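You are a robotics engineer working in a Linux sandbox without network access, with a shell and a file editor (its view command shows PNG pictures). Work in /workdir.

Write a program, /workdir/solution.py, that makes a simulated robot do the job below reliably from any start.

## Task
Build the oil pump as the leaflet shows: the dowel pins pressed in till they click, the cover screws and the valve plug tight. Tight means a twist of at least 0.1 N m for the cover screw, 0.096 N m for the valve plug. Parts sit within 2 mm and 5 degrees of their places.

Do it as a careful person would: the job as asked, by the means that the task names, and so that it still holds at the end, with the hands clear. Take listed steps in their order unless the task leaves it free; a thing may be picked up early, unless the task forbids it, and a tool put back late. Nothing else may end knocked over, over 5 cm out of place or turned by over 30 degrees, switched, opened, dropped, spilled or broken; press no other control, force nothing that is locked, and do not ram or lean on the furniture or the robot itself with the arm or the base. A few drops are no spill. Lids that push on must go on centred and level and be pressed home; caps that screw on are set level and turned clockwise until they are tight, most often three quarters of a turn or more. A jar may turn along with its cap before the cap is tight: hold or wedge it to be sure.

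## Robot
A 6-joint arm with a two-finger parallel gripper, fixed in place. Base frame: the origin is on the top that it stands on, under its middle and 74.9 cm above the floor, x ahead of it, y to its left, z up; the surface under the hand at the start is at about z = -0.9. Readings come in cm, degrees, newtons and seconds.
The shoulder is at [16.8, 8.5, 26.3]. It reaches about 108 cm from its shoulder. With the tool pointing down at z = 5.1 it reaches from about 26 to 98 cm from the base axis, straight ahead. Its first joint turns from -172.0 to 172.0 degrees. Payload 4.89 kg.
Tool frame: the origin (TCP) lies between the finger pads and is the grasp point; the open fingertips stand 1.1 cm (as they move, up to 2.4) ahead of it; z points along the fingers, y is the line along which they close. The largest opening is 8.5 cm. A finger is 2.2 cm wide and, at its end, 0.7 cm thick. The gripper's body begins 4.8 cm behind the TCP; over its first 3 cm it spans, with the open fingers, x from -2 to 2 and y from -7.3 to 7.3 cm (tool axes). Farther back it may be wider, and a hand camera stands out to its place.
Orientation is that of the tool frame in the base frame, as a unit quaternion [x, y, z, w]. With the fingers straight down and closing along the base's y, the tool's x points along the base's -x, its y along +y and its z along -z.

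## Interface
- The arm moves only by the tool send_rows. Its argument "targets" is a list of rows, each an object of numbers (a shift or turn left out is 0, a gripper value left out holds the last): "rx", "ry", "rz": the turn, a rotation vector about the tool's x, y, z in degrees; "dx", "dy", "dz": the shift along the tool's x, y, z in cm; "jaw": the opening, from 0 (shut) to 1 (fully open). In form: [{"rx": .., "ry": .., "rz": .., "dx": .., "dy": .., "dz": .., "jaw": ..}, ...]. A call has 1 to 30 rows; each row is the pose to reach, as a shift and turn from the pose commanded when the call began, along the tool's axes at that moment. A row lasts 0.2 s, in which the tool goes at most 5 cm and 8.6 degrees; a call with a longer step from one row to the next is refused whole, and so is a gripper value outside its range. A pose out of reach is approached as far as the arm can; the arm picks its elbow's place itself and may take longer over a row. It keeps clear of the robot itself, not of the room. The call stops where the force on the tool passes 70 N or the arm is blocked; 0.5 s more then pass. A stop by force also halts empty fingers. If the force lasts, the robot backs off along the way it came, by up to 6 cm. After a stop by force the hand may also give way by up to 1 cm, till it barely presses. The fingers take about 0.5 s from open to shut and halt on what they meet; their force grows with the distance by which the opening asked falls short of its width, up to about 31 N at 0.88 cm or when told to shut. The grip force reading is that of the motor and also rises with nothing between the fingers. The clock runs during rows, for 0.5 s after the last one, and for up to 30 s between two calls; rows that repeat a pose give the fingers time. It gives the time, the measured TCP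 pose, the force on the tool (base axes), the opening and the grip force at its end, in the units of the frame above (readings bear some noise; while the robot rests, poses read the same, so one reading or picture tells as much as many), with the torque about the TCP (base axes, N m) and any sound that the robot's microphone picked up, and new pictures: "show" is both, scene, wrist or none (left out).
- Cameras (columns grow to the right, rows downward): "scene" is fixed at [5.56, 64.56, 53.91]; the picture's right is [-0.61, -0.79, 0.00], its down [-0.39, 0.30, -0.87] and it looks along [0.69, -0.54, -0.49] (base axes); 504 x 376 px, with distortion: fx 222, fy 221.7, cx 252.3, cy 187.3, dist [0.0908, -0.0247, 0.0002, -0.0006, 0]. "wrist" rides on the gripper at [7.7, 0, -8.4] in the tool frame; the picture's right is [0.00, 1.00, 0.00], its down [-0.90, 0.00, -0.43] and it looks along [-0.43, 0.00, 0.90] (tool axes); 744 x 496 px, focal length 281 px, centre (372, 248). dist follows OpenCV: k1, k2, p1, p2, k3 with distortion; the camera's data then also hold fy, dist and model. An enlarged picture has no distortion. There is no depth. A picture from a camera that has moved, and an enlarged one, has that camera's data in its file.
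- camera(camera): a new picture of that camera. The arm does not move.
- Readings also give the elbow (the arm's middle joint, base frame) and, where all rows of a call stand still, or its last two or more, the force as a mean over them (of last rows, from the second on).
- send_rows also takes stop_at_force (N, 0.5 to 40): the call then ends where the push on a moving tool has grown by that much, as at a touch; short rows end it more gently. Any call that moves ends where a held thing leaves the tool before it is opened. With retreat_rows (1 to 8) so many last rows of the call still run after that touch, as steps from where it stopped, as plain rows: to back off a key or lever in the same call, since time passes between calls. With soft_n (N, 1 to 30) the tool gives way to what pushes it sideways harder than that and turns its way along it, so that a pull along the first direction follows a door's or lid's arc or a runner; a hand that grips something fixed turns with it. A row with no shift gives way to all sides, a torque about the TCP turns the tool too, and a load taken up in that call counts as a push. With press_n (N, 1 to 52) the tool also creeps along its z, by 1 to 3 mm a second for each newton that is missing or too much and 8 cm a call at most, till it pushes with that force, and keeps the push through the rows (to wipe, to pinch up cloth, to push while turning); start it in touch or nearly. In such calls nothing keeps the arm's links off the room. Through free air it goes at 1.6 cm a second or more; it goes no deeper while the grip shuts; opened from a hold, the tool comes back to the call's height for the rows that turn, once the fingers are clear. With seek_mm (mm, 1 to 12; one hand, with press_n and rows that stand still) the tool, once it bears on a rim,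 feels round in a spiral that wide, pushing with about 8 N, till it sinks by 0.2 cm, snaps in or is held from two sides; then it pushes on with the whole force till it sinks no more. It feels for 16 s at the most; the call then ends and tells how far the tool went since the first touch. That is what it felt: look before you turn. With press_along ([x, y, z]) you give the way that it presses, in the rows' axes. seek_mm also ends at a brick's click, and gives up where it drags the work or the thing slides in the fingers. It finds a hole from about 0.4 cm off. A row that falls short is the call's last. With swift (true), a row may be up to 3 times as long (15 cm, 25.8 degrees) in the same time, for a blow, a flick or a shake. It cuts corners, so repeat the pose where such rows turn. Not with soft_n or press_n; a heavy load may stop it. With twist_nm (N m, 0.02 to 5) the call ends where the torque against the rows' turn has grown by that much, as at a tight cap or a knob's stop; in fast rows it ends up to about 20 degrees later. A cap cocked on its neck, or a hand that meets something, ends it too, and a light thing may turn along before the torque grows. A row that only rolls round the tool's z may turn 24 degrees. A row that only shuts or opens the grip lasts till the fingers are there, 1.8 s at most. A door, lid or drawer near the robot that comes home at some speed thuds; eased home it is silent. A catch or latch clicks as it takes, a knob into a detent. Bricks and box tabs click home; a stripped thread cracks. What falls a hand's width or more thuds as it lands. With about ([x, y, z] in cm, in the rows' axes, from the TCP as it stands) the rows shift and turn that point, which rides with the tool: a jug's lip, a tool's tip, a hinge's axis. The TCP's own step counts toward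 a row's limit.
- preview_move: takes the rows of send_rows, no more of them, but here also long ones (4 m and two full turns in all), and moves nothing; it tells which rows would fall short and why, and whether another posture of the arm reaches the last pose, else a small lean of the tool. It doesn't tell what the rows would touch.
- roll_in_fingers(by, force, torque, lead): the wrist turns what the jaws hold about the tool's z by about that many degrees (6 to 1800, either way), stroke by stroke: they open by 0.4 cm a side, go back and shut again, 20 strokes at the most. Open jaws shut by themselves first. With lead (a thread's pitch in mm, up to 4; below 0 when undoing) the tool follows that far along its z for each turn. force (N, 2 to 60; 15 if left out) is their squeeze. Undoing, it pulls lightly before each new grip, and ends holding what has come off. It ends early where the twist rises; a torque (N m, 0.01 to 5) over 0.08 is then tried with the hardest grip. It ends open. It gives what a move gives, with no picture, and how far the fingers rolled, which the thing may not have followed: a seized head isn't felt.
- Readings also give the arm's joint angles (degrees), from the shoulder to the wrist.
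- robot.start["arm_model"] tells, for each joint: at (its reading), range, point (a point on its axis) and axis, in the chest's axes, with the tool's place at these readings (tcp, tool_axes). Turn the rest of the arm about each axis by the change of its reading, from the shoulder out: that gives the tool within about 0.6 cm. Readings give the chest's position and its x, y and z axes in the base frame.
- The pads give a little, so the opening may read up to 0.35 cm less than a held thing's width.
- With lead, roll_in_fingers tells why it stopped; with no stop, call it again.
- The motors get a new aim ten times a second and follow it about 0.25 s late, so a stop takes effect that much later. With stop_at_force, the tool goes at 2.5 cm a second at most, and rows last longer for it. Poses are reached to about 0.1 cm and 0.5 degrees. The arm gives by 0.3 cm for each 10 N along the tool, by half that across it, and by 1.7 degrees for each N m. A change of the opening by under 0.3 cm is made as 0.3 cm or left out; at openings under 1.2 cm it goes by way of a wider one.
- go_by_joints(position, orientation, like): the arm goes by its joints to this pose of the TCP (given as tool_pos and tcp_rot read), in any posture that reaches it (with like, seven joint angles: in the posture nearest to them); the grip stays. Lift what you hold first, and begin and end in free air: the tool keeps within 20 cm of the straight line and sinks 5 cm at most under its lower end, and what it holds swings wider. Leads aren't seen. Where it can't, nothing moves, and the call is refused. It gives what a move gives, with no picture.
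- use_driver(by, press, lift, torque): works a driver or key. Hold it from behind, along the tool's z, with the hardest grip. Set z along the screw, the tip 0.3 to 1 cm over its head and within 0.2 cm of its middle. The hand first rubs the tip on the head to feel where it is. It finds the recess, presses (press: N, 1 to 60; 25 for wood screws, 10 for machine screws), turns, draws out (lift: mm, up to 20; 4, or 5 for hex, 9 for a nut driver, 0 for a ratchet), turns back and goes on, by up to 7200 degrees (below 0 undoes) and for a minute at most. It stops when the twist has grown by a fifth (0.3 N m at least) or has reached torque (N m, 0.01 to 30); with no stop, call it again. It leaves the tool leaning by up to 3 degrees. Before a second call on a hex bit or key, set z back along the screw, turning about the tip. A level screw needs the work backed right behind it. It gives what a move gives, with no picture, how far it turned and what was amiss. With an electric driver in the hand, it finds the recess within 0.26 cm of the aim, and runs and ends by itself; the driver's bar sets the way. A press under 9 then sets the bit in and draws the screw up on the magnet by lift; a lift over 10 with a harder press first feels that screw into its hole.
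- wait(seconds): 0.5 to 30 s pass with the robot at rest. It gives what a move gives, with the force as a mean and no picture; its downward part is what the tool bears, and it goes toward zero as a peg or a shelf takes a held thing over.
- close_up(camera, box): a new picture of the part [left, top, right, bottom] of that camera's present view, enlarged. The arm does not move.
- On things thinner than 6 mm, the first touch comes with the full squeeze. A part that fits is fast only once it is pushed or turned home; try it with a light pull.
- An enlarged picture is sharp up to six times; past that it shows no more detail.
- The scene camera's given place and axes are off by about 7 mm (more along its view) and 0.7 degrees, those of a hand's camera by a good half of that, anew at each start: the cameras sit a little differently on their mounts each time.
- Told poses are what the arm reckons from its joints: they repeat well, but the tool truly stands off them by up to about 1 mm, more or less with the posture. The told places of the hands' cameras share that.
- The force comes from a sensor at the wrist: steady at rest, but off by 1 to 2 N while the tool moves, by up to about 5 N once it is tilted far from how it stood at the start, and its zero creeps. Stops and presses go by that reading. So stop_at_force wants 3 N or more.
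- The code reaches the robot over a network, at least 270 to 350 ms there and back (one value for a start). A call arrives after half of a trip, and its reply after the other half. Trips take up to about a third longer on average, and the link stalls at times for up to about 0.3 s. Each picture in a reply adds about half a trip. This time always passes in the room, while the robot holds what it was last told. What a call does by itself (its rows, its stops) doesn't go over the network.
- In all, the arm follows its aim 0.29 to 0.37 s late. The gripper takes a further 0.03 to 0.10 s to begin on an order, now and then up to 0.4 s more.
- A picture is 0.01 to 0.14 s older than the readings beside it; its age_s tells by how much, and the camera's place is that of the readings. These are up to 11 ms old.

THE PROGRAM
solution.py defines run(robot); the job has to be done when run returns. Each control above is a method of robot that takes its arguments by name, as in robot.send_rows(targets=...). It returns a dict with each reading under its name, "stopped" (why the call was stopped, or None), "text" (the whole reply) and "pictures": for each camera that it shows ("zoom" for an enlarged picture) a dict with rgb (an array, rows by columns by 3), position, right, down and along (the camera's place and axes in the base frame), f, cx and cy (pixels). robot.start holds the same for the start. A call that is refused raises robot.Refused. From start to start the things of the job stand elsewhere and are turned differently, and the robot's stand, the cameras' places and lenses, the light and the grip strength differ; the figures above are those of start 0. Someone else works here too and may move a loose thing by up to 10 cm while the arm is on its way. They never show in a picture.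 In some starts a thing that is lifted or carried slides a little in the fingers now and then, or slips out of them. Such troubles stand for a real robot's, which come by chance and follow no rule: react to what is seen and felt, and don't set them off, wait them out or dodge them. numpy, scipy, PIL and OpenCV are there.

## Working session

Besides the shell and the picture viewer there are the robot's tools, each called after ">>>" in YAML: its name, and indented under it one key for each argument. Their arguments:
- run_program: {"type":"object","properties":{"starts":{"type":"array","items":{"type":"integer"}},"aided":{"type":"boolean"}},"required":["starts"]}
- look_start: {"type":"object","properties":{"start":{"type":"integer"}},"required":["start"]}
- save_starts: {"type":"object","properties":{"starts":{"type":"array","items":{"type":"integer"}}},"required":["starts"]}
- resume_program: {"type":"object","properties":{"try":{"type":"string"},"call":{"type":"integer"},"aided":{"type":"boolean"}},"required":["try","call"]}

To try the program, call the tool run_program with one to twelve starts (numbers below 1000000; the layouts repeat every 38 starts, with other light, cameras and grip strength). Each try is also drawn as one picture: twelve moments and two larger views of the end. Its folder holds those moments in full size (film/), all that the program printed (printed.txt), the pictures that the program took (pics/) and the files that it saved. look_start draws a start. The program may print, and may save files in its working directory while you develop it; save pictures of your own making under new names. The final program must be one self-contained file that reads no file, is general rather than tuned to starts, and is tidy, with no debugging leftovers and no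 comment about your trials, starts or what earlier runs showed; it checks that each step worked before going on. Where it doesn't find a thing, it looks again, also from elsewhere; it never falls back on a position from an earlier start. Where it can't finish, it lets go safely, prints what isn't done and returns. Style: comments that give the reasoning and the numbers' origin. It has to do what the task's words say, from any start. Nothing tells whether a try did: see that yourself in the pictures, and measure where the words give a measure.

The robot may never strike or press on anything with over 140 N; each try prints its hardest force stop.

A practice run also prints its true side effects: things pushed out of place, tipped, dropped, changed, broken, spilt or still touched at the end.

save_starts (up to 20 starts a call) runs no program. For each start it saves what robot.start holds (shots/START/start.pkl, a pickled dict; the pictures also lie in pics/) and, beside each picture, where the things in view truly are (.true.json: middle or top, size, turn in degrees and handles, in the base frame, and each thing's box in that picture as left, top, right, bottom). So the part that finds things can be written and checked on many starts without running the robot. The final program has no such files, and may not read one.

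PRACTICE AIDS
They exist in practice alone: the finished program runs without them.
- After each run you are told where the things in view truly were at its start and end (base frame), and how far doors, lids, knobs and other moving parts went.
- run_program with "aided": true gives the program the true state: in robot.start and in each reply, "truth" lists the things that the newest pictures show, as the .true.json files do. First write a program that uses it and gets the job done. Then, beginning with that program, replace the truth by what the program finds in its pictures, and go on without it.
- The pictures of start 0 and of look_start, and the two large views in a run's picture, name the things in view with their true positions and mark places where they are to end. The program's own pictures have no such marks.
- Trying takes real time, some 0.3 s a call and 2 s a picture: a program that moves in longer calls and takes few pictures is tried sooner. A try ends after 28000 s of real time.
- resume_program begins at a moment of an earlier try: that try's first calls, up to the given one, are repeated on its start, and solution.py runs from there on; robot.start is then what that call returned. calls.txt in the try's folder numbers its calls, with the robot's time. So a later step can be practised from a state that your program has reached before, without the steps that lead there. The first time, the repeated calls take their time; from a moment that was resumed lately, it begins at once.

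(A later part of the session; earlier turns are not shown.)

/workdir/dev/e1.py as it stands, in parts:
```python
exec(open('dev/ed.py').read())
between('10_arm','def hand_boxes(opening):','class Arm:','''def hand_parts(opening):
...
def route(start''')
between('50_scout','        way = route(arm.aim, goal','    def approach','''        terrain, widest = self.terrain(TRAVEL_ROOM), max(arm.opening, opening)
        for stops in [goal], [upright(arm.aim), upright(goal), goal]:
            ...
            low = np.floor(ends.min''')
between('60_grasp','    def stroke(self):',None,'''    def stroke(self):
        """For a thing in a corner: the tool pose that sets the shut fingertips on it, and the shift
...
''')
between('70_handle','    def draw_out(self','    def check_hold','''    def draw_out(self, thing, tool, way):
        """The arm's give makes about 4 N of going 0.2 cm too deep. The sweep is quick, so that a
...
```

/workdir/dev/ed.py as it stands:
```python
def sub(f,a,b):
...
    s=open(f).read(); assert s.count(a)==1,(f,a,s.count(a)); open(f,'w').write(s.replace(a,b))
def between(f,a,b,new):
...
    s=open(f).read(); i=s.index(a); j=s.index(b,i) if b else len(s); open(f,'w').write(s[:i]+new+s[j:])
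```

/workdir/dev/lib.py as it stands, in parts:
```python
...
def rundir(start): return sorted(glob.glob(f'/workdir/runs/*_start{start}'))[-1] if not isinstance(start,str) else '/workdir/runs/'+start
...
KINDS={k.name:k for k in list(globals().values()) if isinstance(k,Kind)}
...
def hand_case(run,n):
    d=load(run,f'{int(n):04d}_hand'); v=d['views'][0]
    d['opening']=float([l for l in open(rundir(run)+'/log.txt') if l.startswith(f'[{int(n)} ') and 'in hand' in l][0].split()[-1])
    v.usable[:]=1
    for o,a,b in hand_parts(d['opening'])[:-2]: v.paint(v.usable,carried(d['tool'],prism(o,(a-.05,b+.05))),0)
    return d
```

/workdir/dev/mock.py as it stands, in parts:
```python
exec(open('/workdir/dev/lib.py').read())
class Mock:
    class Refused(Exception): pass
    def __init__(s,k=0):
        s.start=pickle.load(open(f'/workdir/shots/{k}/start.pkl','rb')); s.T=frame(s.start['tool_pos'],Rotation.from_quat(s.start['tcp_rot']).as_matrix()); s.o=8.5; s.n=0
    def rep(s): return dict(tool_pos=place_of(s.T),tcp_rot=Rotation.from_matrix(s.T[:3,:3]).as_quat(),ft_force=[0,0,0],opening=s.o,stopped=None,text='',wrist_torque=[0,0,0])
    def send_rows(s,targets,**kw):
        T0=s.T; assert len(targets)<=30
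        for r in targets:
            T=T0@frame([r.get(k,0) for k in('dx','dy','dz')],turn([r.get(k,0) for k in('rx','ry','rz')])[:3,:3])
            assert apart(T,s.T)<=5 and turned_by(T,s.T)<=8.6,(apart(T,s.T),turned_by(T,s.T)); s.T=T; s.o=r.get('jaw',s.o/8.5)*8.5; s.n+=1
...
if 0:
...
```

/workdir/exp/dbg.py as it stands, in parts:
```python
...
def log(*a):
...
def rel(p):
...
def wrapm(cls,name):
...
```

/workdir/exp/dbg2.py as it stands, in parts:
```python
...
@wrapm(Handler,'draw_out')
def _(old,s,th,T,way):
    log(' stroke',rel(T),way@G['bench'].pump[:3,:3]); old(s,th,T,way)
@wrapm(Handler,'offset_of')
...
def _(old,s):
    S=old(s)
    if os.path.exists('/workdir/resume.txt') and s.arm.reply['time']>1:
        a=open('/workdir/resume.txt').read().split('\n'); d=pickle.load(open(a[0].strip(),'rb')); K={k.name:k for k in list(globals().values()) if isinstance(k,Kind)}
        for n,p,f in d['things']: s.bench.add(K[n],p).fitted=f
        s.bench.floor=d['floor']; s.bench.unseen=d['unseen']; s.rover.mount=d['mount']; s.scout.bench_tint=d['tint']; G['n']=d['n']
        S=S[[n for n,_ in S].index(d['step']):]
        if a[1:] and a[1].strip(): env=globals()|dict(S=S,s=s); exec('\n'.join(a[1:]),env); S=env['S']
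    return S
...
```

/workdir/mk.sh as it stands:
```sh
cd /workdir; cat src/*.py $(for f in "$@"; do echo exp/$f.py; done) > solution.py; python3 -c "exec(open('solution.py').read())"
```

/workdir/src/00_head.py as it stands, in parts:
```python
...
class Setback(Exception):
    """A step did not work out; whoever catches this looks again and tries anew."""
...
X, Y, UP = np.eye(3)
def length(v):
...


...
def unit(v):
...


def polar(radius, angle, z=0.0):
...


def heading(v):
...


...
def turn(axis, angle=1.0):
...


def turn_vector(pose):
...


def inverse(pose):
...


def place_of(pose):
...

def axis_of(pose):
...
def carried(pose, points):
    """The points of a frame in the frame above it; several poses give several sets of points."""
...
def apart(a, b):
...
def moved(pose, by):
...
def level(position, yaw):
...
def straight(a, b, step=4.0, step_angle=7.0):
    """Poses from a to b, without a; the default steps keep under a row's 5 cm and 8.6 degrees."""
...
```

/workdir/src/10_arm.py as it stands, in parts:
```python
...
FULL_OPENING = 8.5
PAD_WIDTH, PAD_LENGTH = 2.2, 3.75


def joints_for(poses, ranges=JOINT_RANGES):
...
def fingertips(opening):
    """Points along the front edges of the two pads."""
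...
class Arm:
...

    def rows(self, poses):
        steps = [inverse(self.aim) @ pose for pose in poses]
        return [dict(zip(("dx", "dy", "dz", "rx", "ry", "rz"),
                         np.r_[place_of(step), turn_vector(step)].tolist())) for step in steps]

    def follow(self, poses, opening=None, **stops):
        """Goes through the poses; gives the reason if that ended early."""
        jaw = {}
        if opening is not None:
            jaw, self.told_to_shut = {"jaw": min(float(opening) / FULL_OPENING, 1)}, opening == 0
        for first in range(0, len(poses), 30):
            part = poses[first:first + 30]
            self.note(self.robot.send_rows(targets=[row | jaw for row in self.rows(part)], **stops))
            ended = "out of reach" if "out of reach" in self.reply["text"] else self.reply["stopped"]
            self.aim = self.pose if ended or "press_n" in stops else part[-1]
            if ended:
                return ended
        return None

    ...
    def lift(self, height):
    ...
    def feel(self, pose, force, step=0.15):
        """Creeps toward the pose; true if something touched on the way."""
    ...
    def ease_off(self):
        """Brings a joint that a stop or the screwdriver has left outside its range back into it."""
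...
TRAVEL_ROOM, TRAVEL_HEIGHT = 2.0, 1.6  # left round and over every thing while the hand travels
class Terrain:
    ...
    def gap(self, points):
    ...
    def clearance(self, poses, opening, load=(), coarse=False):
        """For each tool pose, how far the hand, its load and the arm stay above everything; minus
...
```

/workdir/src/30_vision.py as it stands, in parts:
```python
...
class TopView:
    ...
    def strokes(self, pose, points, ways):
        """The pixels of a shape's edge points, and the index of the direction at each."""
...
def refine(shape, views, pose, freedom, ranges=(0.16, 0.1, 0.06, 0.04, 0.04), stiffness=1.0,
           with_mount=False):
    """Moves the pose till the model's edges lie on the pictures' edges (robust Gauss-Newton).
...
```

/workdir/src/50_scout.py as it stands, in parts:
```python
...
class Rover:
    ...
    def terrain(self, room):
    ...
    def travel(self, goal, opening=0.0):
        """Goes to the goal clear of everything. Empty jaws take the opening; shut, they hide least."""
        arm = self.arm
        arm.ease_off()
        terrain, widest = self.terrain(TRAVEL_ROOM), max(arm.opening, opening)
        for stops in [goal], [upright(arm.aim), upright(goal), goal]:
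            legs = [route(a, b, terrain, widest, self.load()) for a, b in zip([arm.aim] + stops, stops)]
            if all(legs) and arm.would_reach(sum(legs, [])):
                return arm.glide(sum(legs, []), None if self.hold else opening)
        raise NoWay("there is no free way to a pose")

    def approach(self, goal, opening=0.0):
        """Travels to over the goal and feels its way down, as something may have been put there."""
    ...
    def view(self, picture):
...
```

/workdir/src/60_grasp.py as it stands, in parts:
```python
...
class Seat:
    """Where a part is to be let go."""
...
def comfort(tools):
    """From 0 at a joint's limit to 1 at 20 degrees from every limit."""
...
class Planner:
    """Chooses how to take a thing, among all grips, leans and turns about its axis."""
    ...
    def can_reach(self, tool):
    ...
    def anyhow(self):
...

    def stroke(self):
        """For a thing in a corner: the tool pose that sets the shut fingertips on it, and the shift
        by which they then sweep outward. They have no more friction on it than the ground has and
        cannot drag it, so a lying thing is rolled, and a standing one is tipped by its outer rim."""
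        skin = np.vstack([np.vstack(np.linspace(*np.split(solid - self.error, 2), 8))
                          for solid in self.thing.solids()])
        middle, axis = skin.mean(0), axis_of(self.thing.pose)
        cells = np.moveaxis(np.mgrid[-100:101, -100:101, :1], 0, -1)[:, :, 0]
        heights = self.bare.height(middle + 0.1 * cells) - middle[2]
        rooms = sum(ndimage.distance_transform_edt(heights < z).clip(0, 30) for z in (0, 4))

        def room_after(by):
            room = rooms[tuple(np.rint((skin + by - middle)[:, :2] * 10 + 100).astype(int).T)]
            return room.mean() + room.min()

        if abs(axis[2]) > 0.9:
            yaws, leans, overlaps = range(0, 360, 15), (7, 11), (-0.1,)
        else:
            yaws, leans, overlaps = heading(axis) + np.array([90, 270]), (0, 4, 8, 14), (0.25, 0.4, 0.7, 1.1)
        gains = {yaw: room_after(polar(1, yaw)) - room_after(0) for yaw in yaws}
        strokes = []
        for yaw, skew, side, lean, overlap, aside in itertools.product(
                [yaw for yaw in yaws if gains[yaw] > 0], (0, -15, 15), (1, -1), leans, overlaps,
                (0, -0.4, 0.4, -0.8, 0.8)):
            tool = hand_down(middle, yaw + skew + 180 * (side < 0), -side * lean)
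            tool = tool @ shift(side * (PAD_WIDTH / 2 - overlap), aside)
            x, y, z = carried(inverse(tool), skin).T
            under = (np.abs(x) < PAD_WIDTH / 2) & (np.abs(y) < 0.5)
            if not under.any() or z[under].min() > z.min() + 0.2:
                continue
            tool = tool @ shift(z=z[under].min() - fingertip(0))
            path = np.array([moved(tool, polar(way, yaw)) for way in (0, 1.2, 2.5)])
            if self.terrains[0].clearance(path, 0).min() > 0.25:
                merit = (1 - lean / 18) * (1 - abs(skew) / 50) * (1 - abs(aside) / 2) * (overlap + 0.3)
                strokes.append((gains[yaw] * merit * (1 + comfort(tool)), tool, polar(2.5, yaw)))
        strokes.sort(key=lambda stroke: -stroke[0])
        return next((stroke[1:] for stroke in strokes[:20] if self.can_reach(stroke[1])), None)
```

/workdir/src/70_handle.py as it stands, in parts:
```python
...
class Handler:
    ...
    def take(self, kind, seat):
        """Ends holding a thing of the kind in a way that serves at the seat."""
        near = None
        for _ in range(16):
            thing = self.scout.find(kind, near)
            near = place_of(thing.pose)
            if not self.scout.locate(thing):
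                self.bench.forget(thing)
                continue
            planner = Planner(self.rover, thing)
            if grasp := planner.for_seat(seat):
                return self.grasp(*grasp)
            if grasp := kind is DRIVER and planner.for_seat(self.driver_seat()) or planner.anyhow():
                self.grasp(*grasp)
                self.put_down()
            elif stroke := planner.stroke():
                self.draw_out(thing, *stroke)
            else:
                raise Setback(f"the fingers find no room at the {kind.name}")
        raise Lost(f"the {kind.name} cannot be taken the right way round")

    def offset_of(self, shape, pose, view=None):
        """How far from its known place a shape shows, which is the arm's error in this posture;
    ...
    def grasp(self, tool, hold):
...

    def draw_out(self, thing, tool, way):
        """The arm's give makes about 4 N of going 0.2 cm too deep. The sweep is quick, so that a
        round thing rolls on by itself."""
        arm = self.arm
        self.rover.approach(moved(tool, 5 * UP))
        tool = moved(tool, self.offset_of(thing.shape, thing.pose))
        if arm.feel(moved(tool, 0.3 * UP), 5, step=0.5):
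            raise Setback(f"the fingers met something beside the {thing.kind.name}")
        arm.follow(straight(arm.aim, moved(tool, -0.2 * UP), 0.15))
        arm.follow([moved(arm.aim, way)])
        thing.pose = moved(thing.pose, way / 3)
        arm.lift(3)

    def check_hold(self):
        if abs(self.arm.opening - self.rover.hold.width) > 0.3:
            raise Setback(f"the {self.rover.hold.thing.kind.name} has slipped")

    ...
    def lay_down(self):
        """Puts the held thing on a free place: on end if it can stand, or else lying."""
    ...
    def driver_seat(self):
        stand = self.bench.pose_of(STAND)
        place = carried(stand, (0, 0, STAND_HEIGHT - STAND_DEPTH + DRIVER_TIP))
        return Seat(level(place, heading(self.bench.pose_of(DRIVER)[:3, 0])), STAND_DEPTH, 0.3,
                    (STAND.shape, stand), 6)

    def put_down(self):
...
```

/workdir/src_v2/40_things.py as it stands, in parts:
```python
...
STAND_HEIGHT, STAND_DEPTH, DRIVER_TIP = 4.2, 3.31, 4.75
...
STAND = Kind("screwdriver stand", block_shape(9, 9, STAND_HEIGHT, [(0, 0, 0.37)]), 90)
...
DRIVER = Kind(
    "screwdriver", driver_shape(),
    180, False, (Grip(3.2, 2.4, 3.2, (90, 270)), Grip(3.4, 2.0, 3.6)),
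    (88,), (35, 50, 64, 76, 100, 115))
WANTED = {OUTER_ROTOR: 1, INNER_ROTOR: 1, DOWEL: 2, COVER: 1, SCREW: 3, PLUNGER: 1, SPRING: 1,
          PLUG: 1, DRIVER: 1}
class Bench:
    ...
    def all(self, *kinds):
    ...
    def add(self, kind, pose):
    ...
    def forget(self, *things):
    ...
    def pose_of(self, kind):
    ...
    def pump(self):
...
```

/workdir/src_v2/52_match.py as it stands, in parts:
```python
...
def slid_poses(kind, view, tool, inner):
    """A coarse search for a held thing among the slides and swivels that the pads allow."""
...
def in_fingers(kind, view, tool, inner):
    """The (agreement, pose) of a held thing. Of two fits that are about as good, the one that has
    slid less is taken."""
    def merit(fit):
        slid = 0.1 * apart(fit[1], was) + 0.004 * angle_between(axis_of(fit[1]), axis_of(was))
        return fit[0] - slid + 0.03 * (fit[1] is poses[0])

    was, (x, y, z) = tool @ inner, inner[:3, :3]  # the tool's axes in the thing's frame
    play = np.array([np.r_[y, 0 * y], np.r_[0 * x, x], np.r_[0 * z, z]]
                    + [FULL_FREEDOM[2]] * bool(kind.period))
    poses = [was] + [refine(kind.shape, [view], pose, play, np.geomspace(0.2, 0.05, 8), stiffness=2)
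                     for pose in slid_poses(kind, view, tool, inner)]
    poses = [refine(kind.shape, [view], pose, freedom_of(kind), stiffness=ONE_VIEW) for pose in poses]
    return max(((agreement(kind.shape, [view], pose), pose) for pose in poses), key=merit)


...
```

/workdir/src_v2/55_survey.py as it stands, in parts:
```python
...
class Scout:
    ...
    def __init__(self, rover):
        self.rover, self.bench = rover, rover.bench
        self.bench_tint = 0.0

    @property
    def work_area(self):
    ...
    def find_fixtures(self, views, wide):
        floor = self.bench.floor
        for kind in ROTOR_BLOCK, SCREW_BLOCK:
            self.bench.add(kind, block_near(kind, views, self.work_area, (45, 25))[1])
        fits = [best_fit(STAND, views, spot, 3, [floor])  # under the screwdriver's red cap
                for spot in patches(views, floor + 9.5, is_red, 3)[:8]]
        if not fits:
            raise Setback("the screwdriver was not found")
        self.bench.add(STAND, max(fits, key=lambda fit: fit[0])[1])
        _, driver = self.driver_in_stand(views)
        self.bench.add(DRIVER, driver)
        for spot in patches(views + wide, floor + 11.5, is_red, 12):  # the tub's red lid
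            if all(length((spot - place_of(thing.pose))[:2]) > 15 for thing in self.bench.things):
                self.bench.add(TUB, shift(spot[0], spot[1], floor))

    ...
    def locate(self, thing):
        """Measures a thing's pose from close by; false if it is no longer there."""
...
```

```bash
cd /workdir; cp -r src src_v3; cat > /tmp/e.py <<'E'
exec(open('dev/ed.py').read())
between('10_arm','    def rows(self, poses):','    def follow(','''    def rows(self, poses):
        """A rotation vector flips at half a turn; the rows carry it on beyond that instead."""
        rows, last = [], np.zeros(3)
        for step in inverse(self.aim) @ poses:
            vector = turn_vector(step)
            last = min(vector, vector - 360 * unit(vector), key=lambda way: length(way - last))
            rows.append(dict(zip(ROW_KEYS, np.r_[place_of(step), last].tolist())))
        return rows

''')
sub('10_arm','PAD_WIDTH, PAD_LENGTH = 2.2, 3.75\n','PAD_WIDTH, PAD_LENGTH = 2.2, 3.75\nROW_KEYS = "dx", "dy", "dz", "rx", "ry", "rz"\n')
sub('50_scout','''        arm.ease_off()
''','''        arm.ease_off()
        sunk = -self.terrain(TRAVEL_ROOM).clearance(arm.aim, arm.opening)[0]
        if not self.hold and 0 < sunk < np.inf:  # the jaws must not shut on what they have let go
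            arm.lift(sunk + 0.5)
''')
sub('52_match','''        return fit[0] - slid + 0.03 * (fit[1] is poses[0])
''','''        return fit[0] - slid + 0.03 * (slid < 0.03)
''')
sub('52_match','''    poses = [was] + [refine(kind.shape, [view], pose, play, np.geomspace(0.2, 0.05, 8), stiffness=2)
                     for pose in slid_poses(kind, view, tool, inner)]
''','''    poses = [refine(kind.shape, [view], pose, play, np.geomspace(0.2, 0.05, 8), stiffness=2)
             for pose in slid_poses(kind, view, tool, inner)]
    poses += [moved(was, 0.1 * way) for way in (0 * X, *view.pose[:3, :2].T, *-view.pose[:3, :2].T)]
''')
between('60_grasp','    def stroke(self):','        skin = ','''    def stroke(self):
        """For a thing in a corner: tool poses that set the shut fingertips on it and sweep them
        outward. They have no more friction on it than the ground has and cannot drag it. So a lying
        thing is rolled, quickly enough to roll on, and a standing one is tipped by its outer rim."""
''')
between('60_grasp','        if abs(axis[2]) > 0.9:','        gains = ','''        if abs(axis[2]) > 0.9:
            yaws, leans, overlaps = range(0, 360, 15), (7, 11), (-0.1,)
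            sweeps = [[np.ptp(skin[:, 2]) * (axis_of(turn(Y, tilt)) - UP) for tilt in range(0, end, 8)]
                      for end in (60, 45)]
        else:
            yaws, leans, overlaps = heading(axis) + np.array([90, 270]), (0, 4, 8, 14), (0.25, 0.4, 0.7, 1.1)
            sweeps = [[0 * X, far * X] for far in (2.5, 1.6, 0.8)]
''')
between('60_grasp','            path = np.array([moved(tool, polar(way, yaw))',None,'''            merit = (1 - lean / 18) * (1 - abs(skew) / 50) * (1 - abs(aside) / 2) * (overlap + 0.3)
            for ways in sweeps:
                path = np.array([moved(tool, way) for way in carried(turn(UP, yaw), ways)])
                if self.terrains[0].clearance(path, 0).min() > 0.25:
                    strokes.append((gains[yaw] * merit * (1 + comfort(tool)) * length(ways[-1]), path))
                    break
        strokes.sort(key=lambda stroke: -stroke[0])
        return next((list(path) for _, path in strokes[:20] if self.can_reach(path[0])), None)
''')
between('70_handle','    def draw_out(','    def check_hold','''    def draw_out(self, thing, path):
        """The arm's give makes about 4 N of going 0.2 cm too deep."""
        arm = self.arm
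        self.rover.approach(moved(path[0], 5 * UP))
        first, *rest = moved(np.array(path), self.offset_of(thing.shape, thing.pose) - 0.2 * UP)
        if arm.feel(moved(first, 0.5 * UP), 5, step=0.5):
            raise Setback(f"the fingers met something beside the {thing.kind.name}")
        arm.follow(straight(arm.aim, first, 0.15) + [first])
        arm.follow(rest)
        thing.pose = moved(thing.pose, place_of(rest[-1] - first) * (0.4, 0.4, 0))
        arm.lift(3)

    def make_room(self, thing):
        """Takes away a loose part that keeps the fingers from the thing."""
        for other in sorted(self.bench.all(*WANTED), key=lambda other: apart(other.pose, thing.pose)):
            if other is thing or other.fitted or other.kind is DRIVER or apart(other.pose, thing.pose) > 9:
                continue
            if not self.scout.locate(other):
                return self.bench.forget(other)
            if grasp := Planner(self.rover, other).anyhow():
                self.grasp(*grasp)
                return self.lay_down()
        raise Setback(f"the fingers find no room at the {thing.kind.name}")

''')
sub('70_handle','''                self.draw_out(thing, *stroke)
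            else:
                raise Setback(f"the fingers find no room at the {kind.name}")
''','''                self.draw_out(thing, stroke)
            else:
                self.make_room(thing)
''')
sub('70_handle','''        return Seat(level(place, heading(self.bench.pose_of(DRIVER)[:3, 0])), STAND_DEPTH, 0.3,
                    (STAND.shape, stand), 6)
''','''        return Seat(level(place, self.scout.driver_yaw), STAND_DEPTH, 0.3, (STAND.shape, stand), 6)
''')
sub('55_survey','''        self.bench_tint = 0.0
''','''        self.bench_tint = 0.0
        self.driver_yaw = 0.0  # as it stood at first, and is to stand at the end
''')
sub('55_survey','''        self.bench.add(DRIVER, driver)
''','''        self.driver_yaw = heading(self.bench.add(DRIVER, driver).pose[:3, 0])
''')
E
python /tmp/e.py
python - <<'E'
import re
p='/workdir/exp/dbg2.py'; s=open(p).read()
s=s.replace('''def _(old,s,th,T,way):
    log(' stroke',rel(T),way@G['bench'].pump[:3,:3]); old(s,th,T,way)''','''def _(old,s,th,P):
    log(' stroke',rel(P[0]),place_of(P[-1]-P[0])@G['bench'].pump[:3,:3]); old(s,th,P)
@wrapm(Handler,'make_room')
def _(old,s,th): log(' stroke none: make_room'); old(s,th)''')
s=s.replace("s.scout.bench_tint=d['tint'];","s.scout.bench_tint=d['tint']; s.scout.driver_yaw=heading(s.bench.pose_of(DRIVER)[:3,0]);")
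open(p,'w').write(s)
E
cat dev/p3.py; cat dev/ed.py; bash mk.sh dbg dbg2; sed -n '/def stroke/,$p' src/60_grasp.py
```

```text
exec(open('/workdir/dev/mock.py').read())
class Stop(Exception): pass
def builder_for(d):
    B=Builder(Mock(1)); b=d['bench']; B.bench.things=b.things; B.bench.floor=b.floor; B.bench.unseen=b.unseen
    B.arm.aim=pose_for((heading(place_of(b.pump)),10,100,110,90,0)); return B
def seat_for(B,kind):
    def put(k,seat,*a): B.seat=seat; raise Stop
    B.put=put
    if kind is DRIVER: return B.handler.driver_seat()
    with suppress(Stop):
        if kind is SCREW: return Seat(B.on_pump(SCREW_HOLES[0],SCREW_STARTED),1.11,.4,None)
        {OUTER_ROTOR:B.fit_outer_rotor,INNER_ROTOR:B.fit_inner_rotor,DOWEL:lambda:B.fit_dowel(DOWEL_HOLES[0]),COVER:B.fit_cover,PLUNGER:lambda:B.fit_in_bore(PLUNGER,0),SPRING:lambda:B.fit_in_bore(SPRING,0),PLUG:B.fit_plug}[kind]()
    return B.seat
def plan(B,th):
    t=time.time(); P=Planner(B.rover,th); g=P.for_seat(seat_for(B,th.kind)); how='seat'
    if not g: g=P.anyhow(); how='anyhow'
    if g: T,h=g; r=f'{how} w{h.width} open{h.opening:.1f} lean{angle_between(axis_of(inverse(h.inner)),-UP):.0f} tilt{angle_between(axis_of(T),-UP):.0f}'
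    else:
        s=P.stroke(); r='NONE'
        if s: r=f'stroke lean{angle_between(axis_of(s[0]),-UP):.0f} thing in tool {carried(inverse(s[0]),place_of(th.pose))} way {s[1]@B.bench.pump[:3,:3]}'
    return r+f' {time.time()-t:.1f}s'
if __name__=='__main__':
  for a in sys.argv[1:]:
    d=load(*a.split(':')); B=builder_for(d); th=min(B.bench.loose(KINDS[d['kind']]),key=lambda t:apart(t.pose,d['pose'])); th.pose=d['pose']
    print(a,d['kind'],plan(B,th))
def sub(f,a,b):
    f='/workdir/src/'+f.removesuffix('.py')+'.py' if '/' not in f else f
    s=open(f).read(); assert s.count(a)==1,(f,a,s.count(a)); open(f,'w').write(s.replace(a,b))
def between(f,a,b,new):
    f='/workdir/src/'+f.removesuffix('.py')+'.py' if '/' not in f else f
    s=open(f).read(); i=s.index(a); j=s.index(b,i) if b else len(s); open(f,'w').write(s[:i]+new+s[j:])
    def stroke(self):
        """For a thing in a corner: tool poses that set the shut fingertips on it and sweep them
        outward. They have no more friction on it than the ground has and cannot drag it. So a lying
        thing is rolled, quickly enough to roll on, and a standing one is tipped by its outer rim."""
        skin = np.vstack([np.vstack(np.linspace(*np.split(solid - self.error, 2), 8))
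                          for solid in self.thing.solids()])
        middle, axis = skin.mean(0), axis_of(self.thing.pose)
        cells = np.moveaxis(np.mgrid[-100:101, -100:101, :1], 0, -1)[:, :, 0]
        heights = self.bare.height(middle + 0.1 * cells) - middle[2]
        rooms = sum(ndimage.distance_transform_edt(heights < z).clip(0, 30) for z in (0, 4))

        def room_after(by):
            room = rooms[tuple(np.rint((skin + by - middle)[:, :2] * 10 + 100).astype(int).T)]
            return room.mean() + room.min()

        if abs(axis[2]) > 0.9:
            yaws, leans, overlaps = range(0, 360, 15), (7, 11), (-0.1,)
            sweeps = [[np.ptp(skin[:, 2]) * (axis_of(turn(Y, tilt)) - UP) for tilt in range(0, end, 8)]
                      for end in (60, 45)]
        else:
            yaws, leans, overlaps = heading(axis) + np.array([90, 270]), (0, 4, 8, 14), (0.25, 0.4, 0.7, 1.1)
            sweeps = [[0 * X, far * X] for far in (2.5, 1.6, 0.8)]
        gains = {yaw: room_after(polar(1, yaw)) - room_after(0) for yaw in yaws}
        strokes = []
        for yaw, skew, side, lean, overlap, aside in itertools.product(
                [yaw for yaw in yaws if gains[yaw] > 0], (0, -15, 15), (1, -1), leans, overlaps,
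                (0, -0.4, 0.4, -0.8, 0.8)):
            tool = hand_down(middle, yaw + skew + 180 * (side < 0), -side * lean)
            tool = tool @ shift(side * (PAD_WIDTH / 2 - overlap), aside)
            x, y, z = carried(inverse(tool), skin).T
            under = (np.abs(x) < PAD_WIDTH / 2) & (np.abs(y) < 0.5)
            if not under.any() or z[under].min() > z.min() + 0.2:
                continue
            tool = tool @ shift(z=z[under].min() - fingertip(0))
            merit = (1 - lean / 18) * (1 - abs(skew) / 50) * (1 - abs(aside) / 2) * (overlap + 0.3)
            for ways in sweeps:
                path = np.array([moved(tool, way) for way in carried(turn(UP, yaw), ways)])
                if self.terrains[0].clearance(path, 0).min() > 0.25:
                    strokes.append((gains[yaw] * merit * (1 + comfort(tool)) * length(ways[-1]), path))
                    break
        strokes.sort(key=lambda stroke: -stroke[0])
        return next((list(path) for _, path in strokes[:20] if self.can_reach(path[0])), None)
```

```bash
cd /workdir; cat > /tmp/e.py <<'E'
exec(open('dev/ed.py').read())
sub('50_scout','''        sunk = -self.terrain(TRAVEL_ROOM).clearance(arm.aim, arm.opening)[0]
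        if not self.hold and 0 < sunk < np.inf:  # the jaws must not shut on what they have let go
            arm.lift(sunk + 0.5)
        terrain, widest = self.terrain(TRAVEL_ROOM), max(arm.opening, opening)
''','''        terrain, widest = self.terrain(TRAVEL_ROOM), max(arm.opening, opening)
        sunk = -terrain.gap(carried(arm.aim, fingertips(arm.opening)))
        if sunk > 0 and not self.hold:  # the jaws must not shut again on what they have let go
            arm.lift(sunk + 0.5)
''')
sub('dev/p3.py',"way {s[1]@","way {place_of(s[-1]-s[0])@")
E
python /tmp/e.py; bash mk.sh dbg dbg2; python dev/p3.py 039_start393:0746_locate 039_start417:0348_locate 039_start417:0330_locate 039_start384:1005_locate
cat > dev/h6.py <<'E'
exec(open('/workdir/dev/lib.py').read())
import re
for run in sys.argv[1:]:
  last=None
  for l in open(rundir(run)+'/log.txt'):
    if ' grasp ' in l: last=1
    if 'in hand' in l and last:
        last=None
        n=int(l[1:].split()[0]); d=hand_case(run,n); k=KINDS[d['kind']]; T=d['tool']; t=time.time()
        m,p=in_fingers(k,d['views'][0],T,d['inner']); q=inverse(T)@p
        print(run[-3:],n,k.name[-8:],place_of(q-d['inner']),turn_vector(q@inverse(d['inner'])).round(0),round(m,2),'| was',l.split('in hand')[1].strip()[:-5],f'{time.time()-t:.1f}')
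E
python dev/h6.py 039_start384 039_start406
```

```text
039_start393:0746_locate relief plunger stroke lean7 thing in tool [-1.2   0.    3.49] way [ 0.74  1.49 -0.88] 2.3s
039_start417:0348_locate dowel pin stroke lean0 thing in tool [ 0.   -0.8   2.81] way [-0.67  1.45  0.  ] 1.8s
039_start417:0330_locate dowel pin stroke lean0 thing in tool [-0.85 -0.8   2.91] way [-1.07  2.26  0.  ] 1.5s
039_start384:1005_locate relief plunger stroke lean7 thing in tool [-1.2   0.    3.49] way [ 0.11 -1.66 -0.88] 1.8s
384 256 er rotor [-0.    0.05 -0.02] [-0. -0.  0.] 0.82 | was [-0.    0.05 -0.02] [-0. -0.  0.] 0.83 1.1
384 291 er rotor [-0.03  0.07  0.14] [ 0.  1. -0.] 0.69 | was [-0.01  0.08  0.08] [ 0. -0. -0.] 0.6 0.6
384 327 owel pin [0.01 0.07 0.02] [ 3. -1. -2.] 0.72 | was [0.02 0.04 0.01] [ 2. -1. -1.] 0.6 0.3
384 385 owel pin [-0.03  0.06  0.05] [ 2. -2. -1.] 0.77 | was [-0.02  0.06  0.04] [ 1. -2. -1.] 0.7 0.3
384 443 cover [0.   0.04 0.01] [ 0.  0. -0.] 0.67 | was [0.01 0.04 0.01] [ 0.  0. -0.] 0.6 1.2
384 478 er screw [ 0.    0.05 -0.02] [ 0. -1. -0.] 0.68 | was [ 0.    0.05 -0.02] [ 0. -1. -0.] 0.69 0.4
384 509 er screw [-0.    0.03  0.03] [0. 1. 2.] 0.74 | was [0.   0.05 0.02] [-0.  1.  1.] 0.72 0.4
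384 541 er screw [0.06 0.02 0.01] [ 2.  0. -1.] 0.74 | was [0.05 0.02 0.01] [ 2.  0. -1.] 0.75 0.4
384 576 er screw [-0.03  0.07 -0.02] [-0.  1. -1.] 0.79 | was [-0.01  0.07 -0.04] [-0.  1. -1.] 0.79 0.4
384 611 ewdriver [-0.03  0.02  0.06] [ 0. -0.  0.] 0.78 | was [-0.03  0.02  0.06] [ 0. -0.  0.] 0.7 0.6
384 845 ewdriver [0.12 0.01 0.09] [-1.  1. -2.] 0.73 | was [0.13 0.01 0.08] [-0.  1. -1.] 0.71 0.6
384 882 ewdriver [-0.    0.01 -0.04] [-1.  1.  3.] 0.86 | was [ 0.    0.01 -0.04] [-1.  1.  3.] 0.86 0.4
384 908 ewdriver [0.   0.03 0.09] [ 0.  1. -1.] 0.76 | was [0.   0.03 0.09] [ 0.  1. -1.] 0.7 0.5
384 1115  plunger [0.   0.11 0.04] [-1. -0.  1.] 0.81 | was [-0.33  0.08  0.41] [-0. -1.  0.] 0.75 0.5
384 1189  plunger [ 0.05  0.06 -0.03] [-0.  1. -0.] 0.84 | was [ 0.06  0.06 -0.04] [-0.  1.  0.] 0.84 0.5
384 1224 f spring [0.   0.05 0.  ] [ 1.  2. -0.] 0.85 | was [ 0.01  0.05 -0.  ] [ 1.  2. -0.] 0.8 0.3
384 1259 lve plug [ 0.01  0.03 -0.01] [ 2.  2. -0.] 0.79 | was [ 0.01  0.03 -0.01] [ 2.  2. -0.] 0.80 1.0
406 322 er rotor [-0.03 -0.01  0.07] [-0.  0. -0.] 0.84 | was [-0.03 -0.01  0.07] [-0.  0. -0.] 0.8 1.1
406 381 er rotor [-0.01 -0.04  0.05] [0. 0. 0.] 0.64 | was [-0.   -0.05  0.03] [0. 0. 0.] 0.6 0.7
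406 414 owel pin [-0.01 -0.01  0.02] [ 0.  1. -2.] 0.88 | was [-0.12 -0.01  0.22] [ 0.  0. -2.] 0.8 0.3
406 443 owel pin [-0.04 -0.02  0.02] [ 0. -1. -0.] 0.79 | was [-0.04 -0.02  0.02] [ 0. -1. -0.] 0.7 0.3
406 516 owel pin [ 0.02 -0.09  0.03] [-0. -0.  0.] 0.74 | was [-0.21 -0.    0.38] [ 0.  6. -1.] 0.7 0.3
406 585 cover [-0.02 -0.02 -0.  ] [-0. -0.  0.] 0.75 | was [-0.02 -0.02 -0.  ] [-0. -0.  0.] 0.76 1.2
406 620 er screw [ 0.   -0.02 -0.1 ] [-0. -2. -0.] 0.85 | was [-0.02 -0.02 -0.04] [-0. -1. -0.] 0.84 0.4
406 655 er screw [-0.03  0.01 -0.02] [0. 3. 0.] 0.75 | was [-0.08  0.02  0.14] [0. 7. 0.] 0.81 0.4
406 694 er screw [ 0.01 -0.03  0.01] [-0. -1.  0.] 0.77 | was [ 0.01 -0.03  0.01] [-0. -1.  0.] 0.77 0.4
406 731 ewdriver [-0.02  0.03  0.13] [-1.  1.  0.] 0.77 | was [-0.02  0.03  0.13] [-1.  1.  0.] 0.76 0.6
406 1070 ewdriver [-0.13 -0.    0.14] [-3. -0. -5.] 0.75 | was [-0.11 -0.    0.07] [-2. -1. -3.] 0.73 0.7
406 1244 ewdriver [0.01 0.01 0.01] [-0.  1. -0.] 0.74 | was [ 0.02  0.01 -0.  ] [-0.  0. -0.] 0.74 0.6
406 1307  plunger [ 0.03  0.   -0.03] [-1.  1.  0.] 0.86 | was [ 0.03  0.   -0.04] [-1.  1.  0.] 0.8 0.5
406 1342 f spring [ 0.02 -0.01  0.02] [-0.  1.  0.] 0.83 | was [ 0.02 -0.01  0.01] [-0.  1.  0.] 0.83 0.3
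406 1377 lve plug [-0.04  0.   -0.06] [-0. -0. -1.] 0.79 | was [-0.05 -0.   -0.05] [-0. -0. -1.] 0.80 0.8
```

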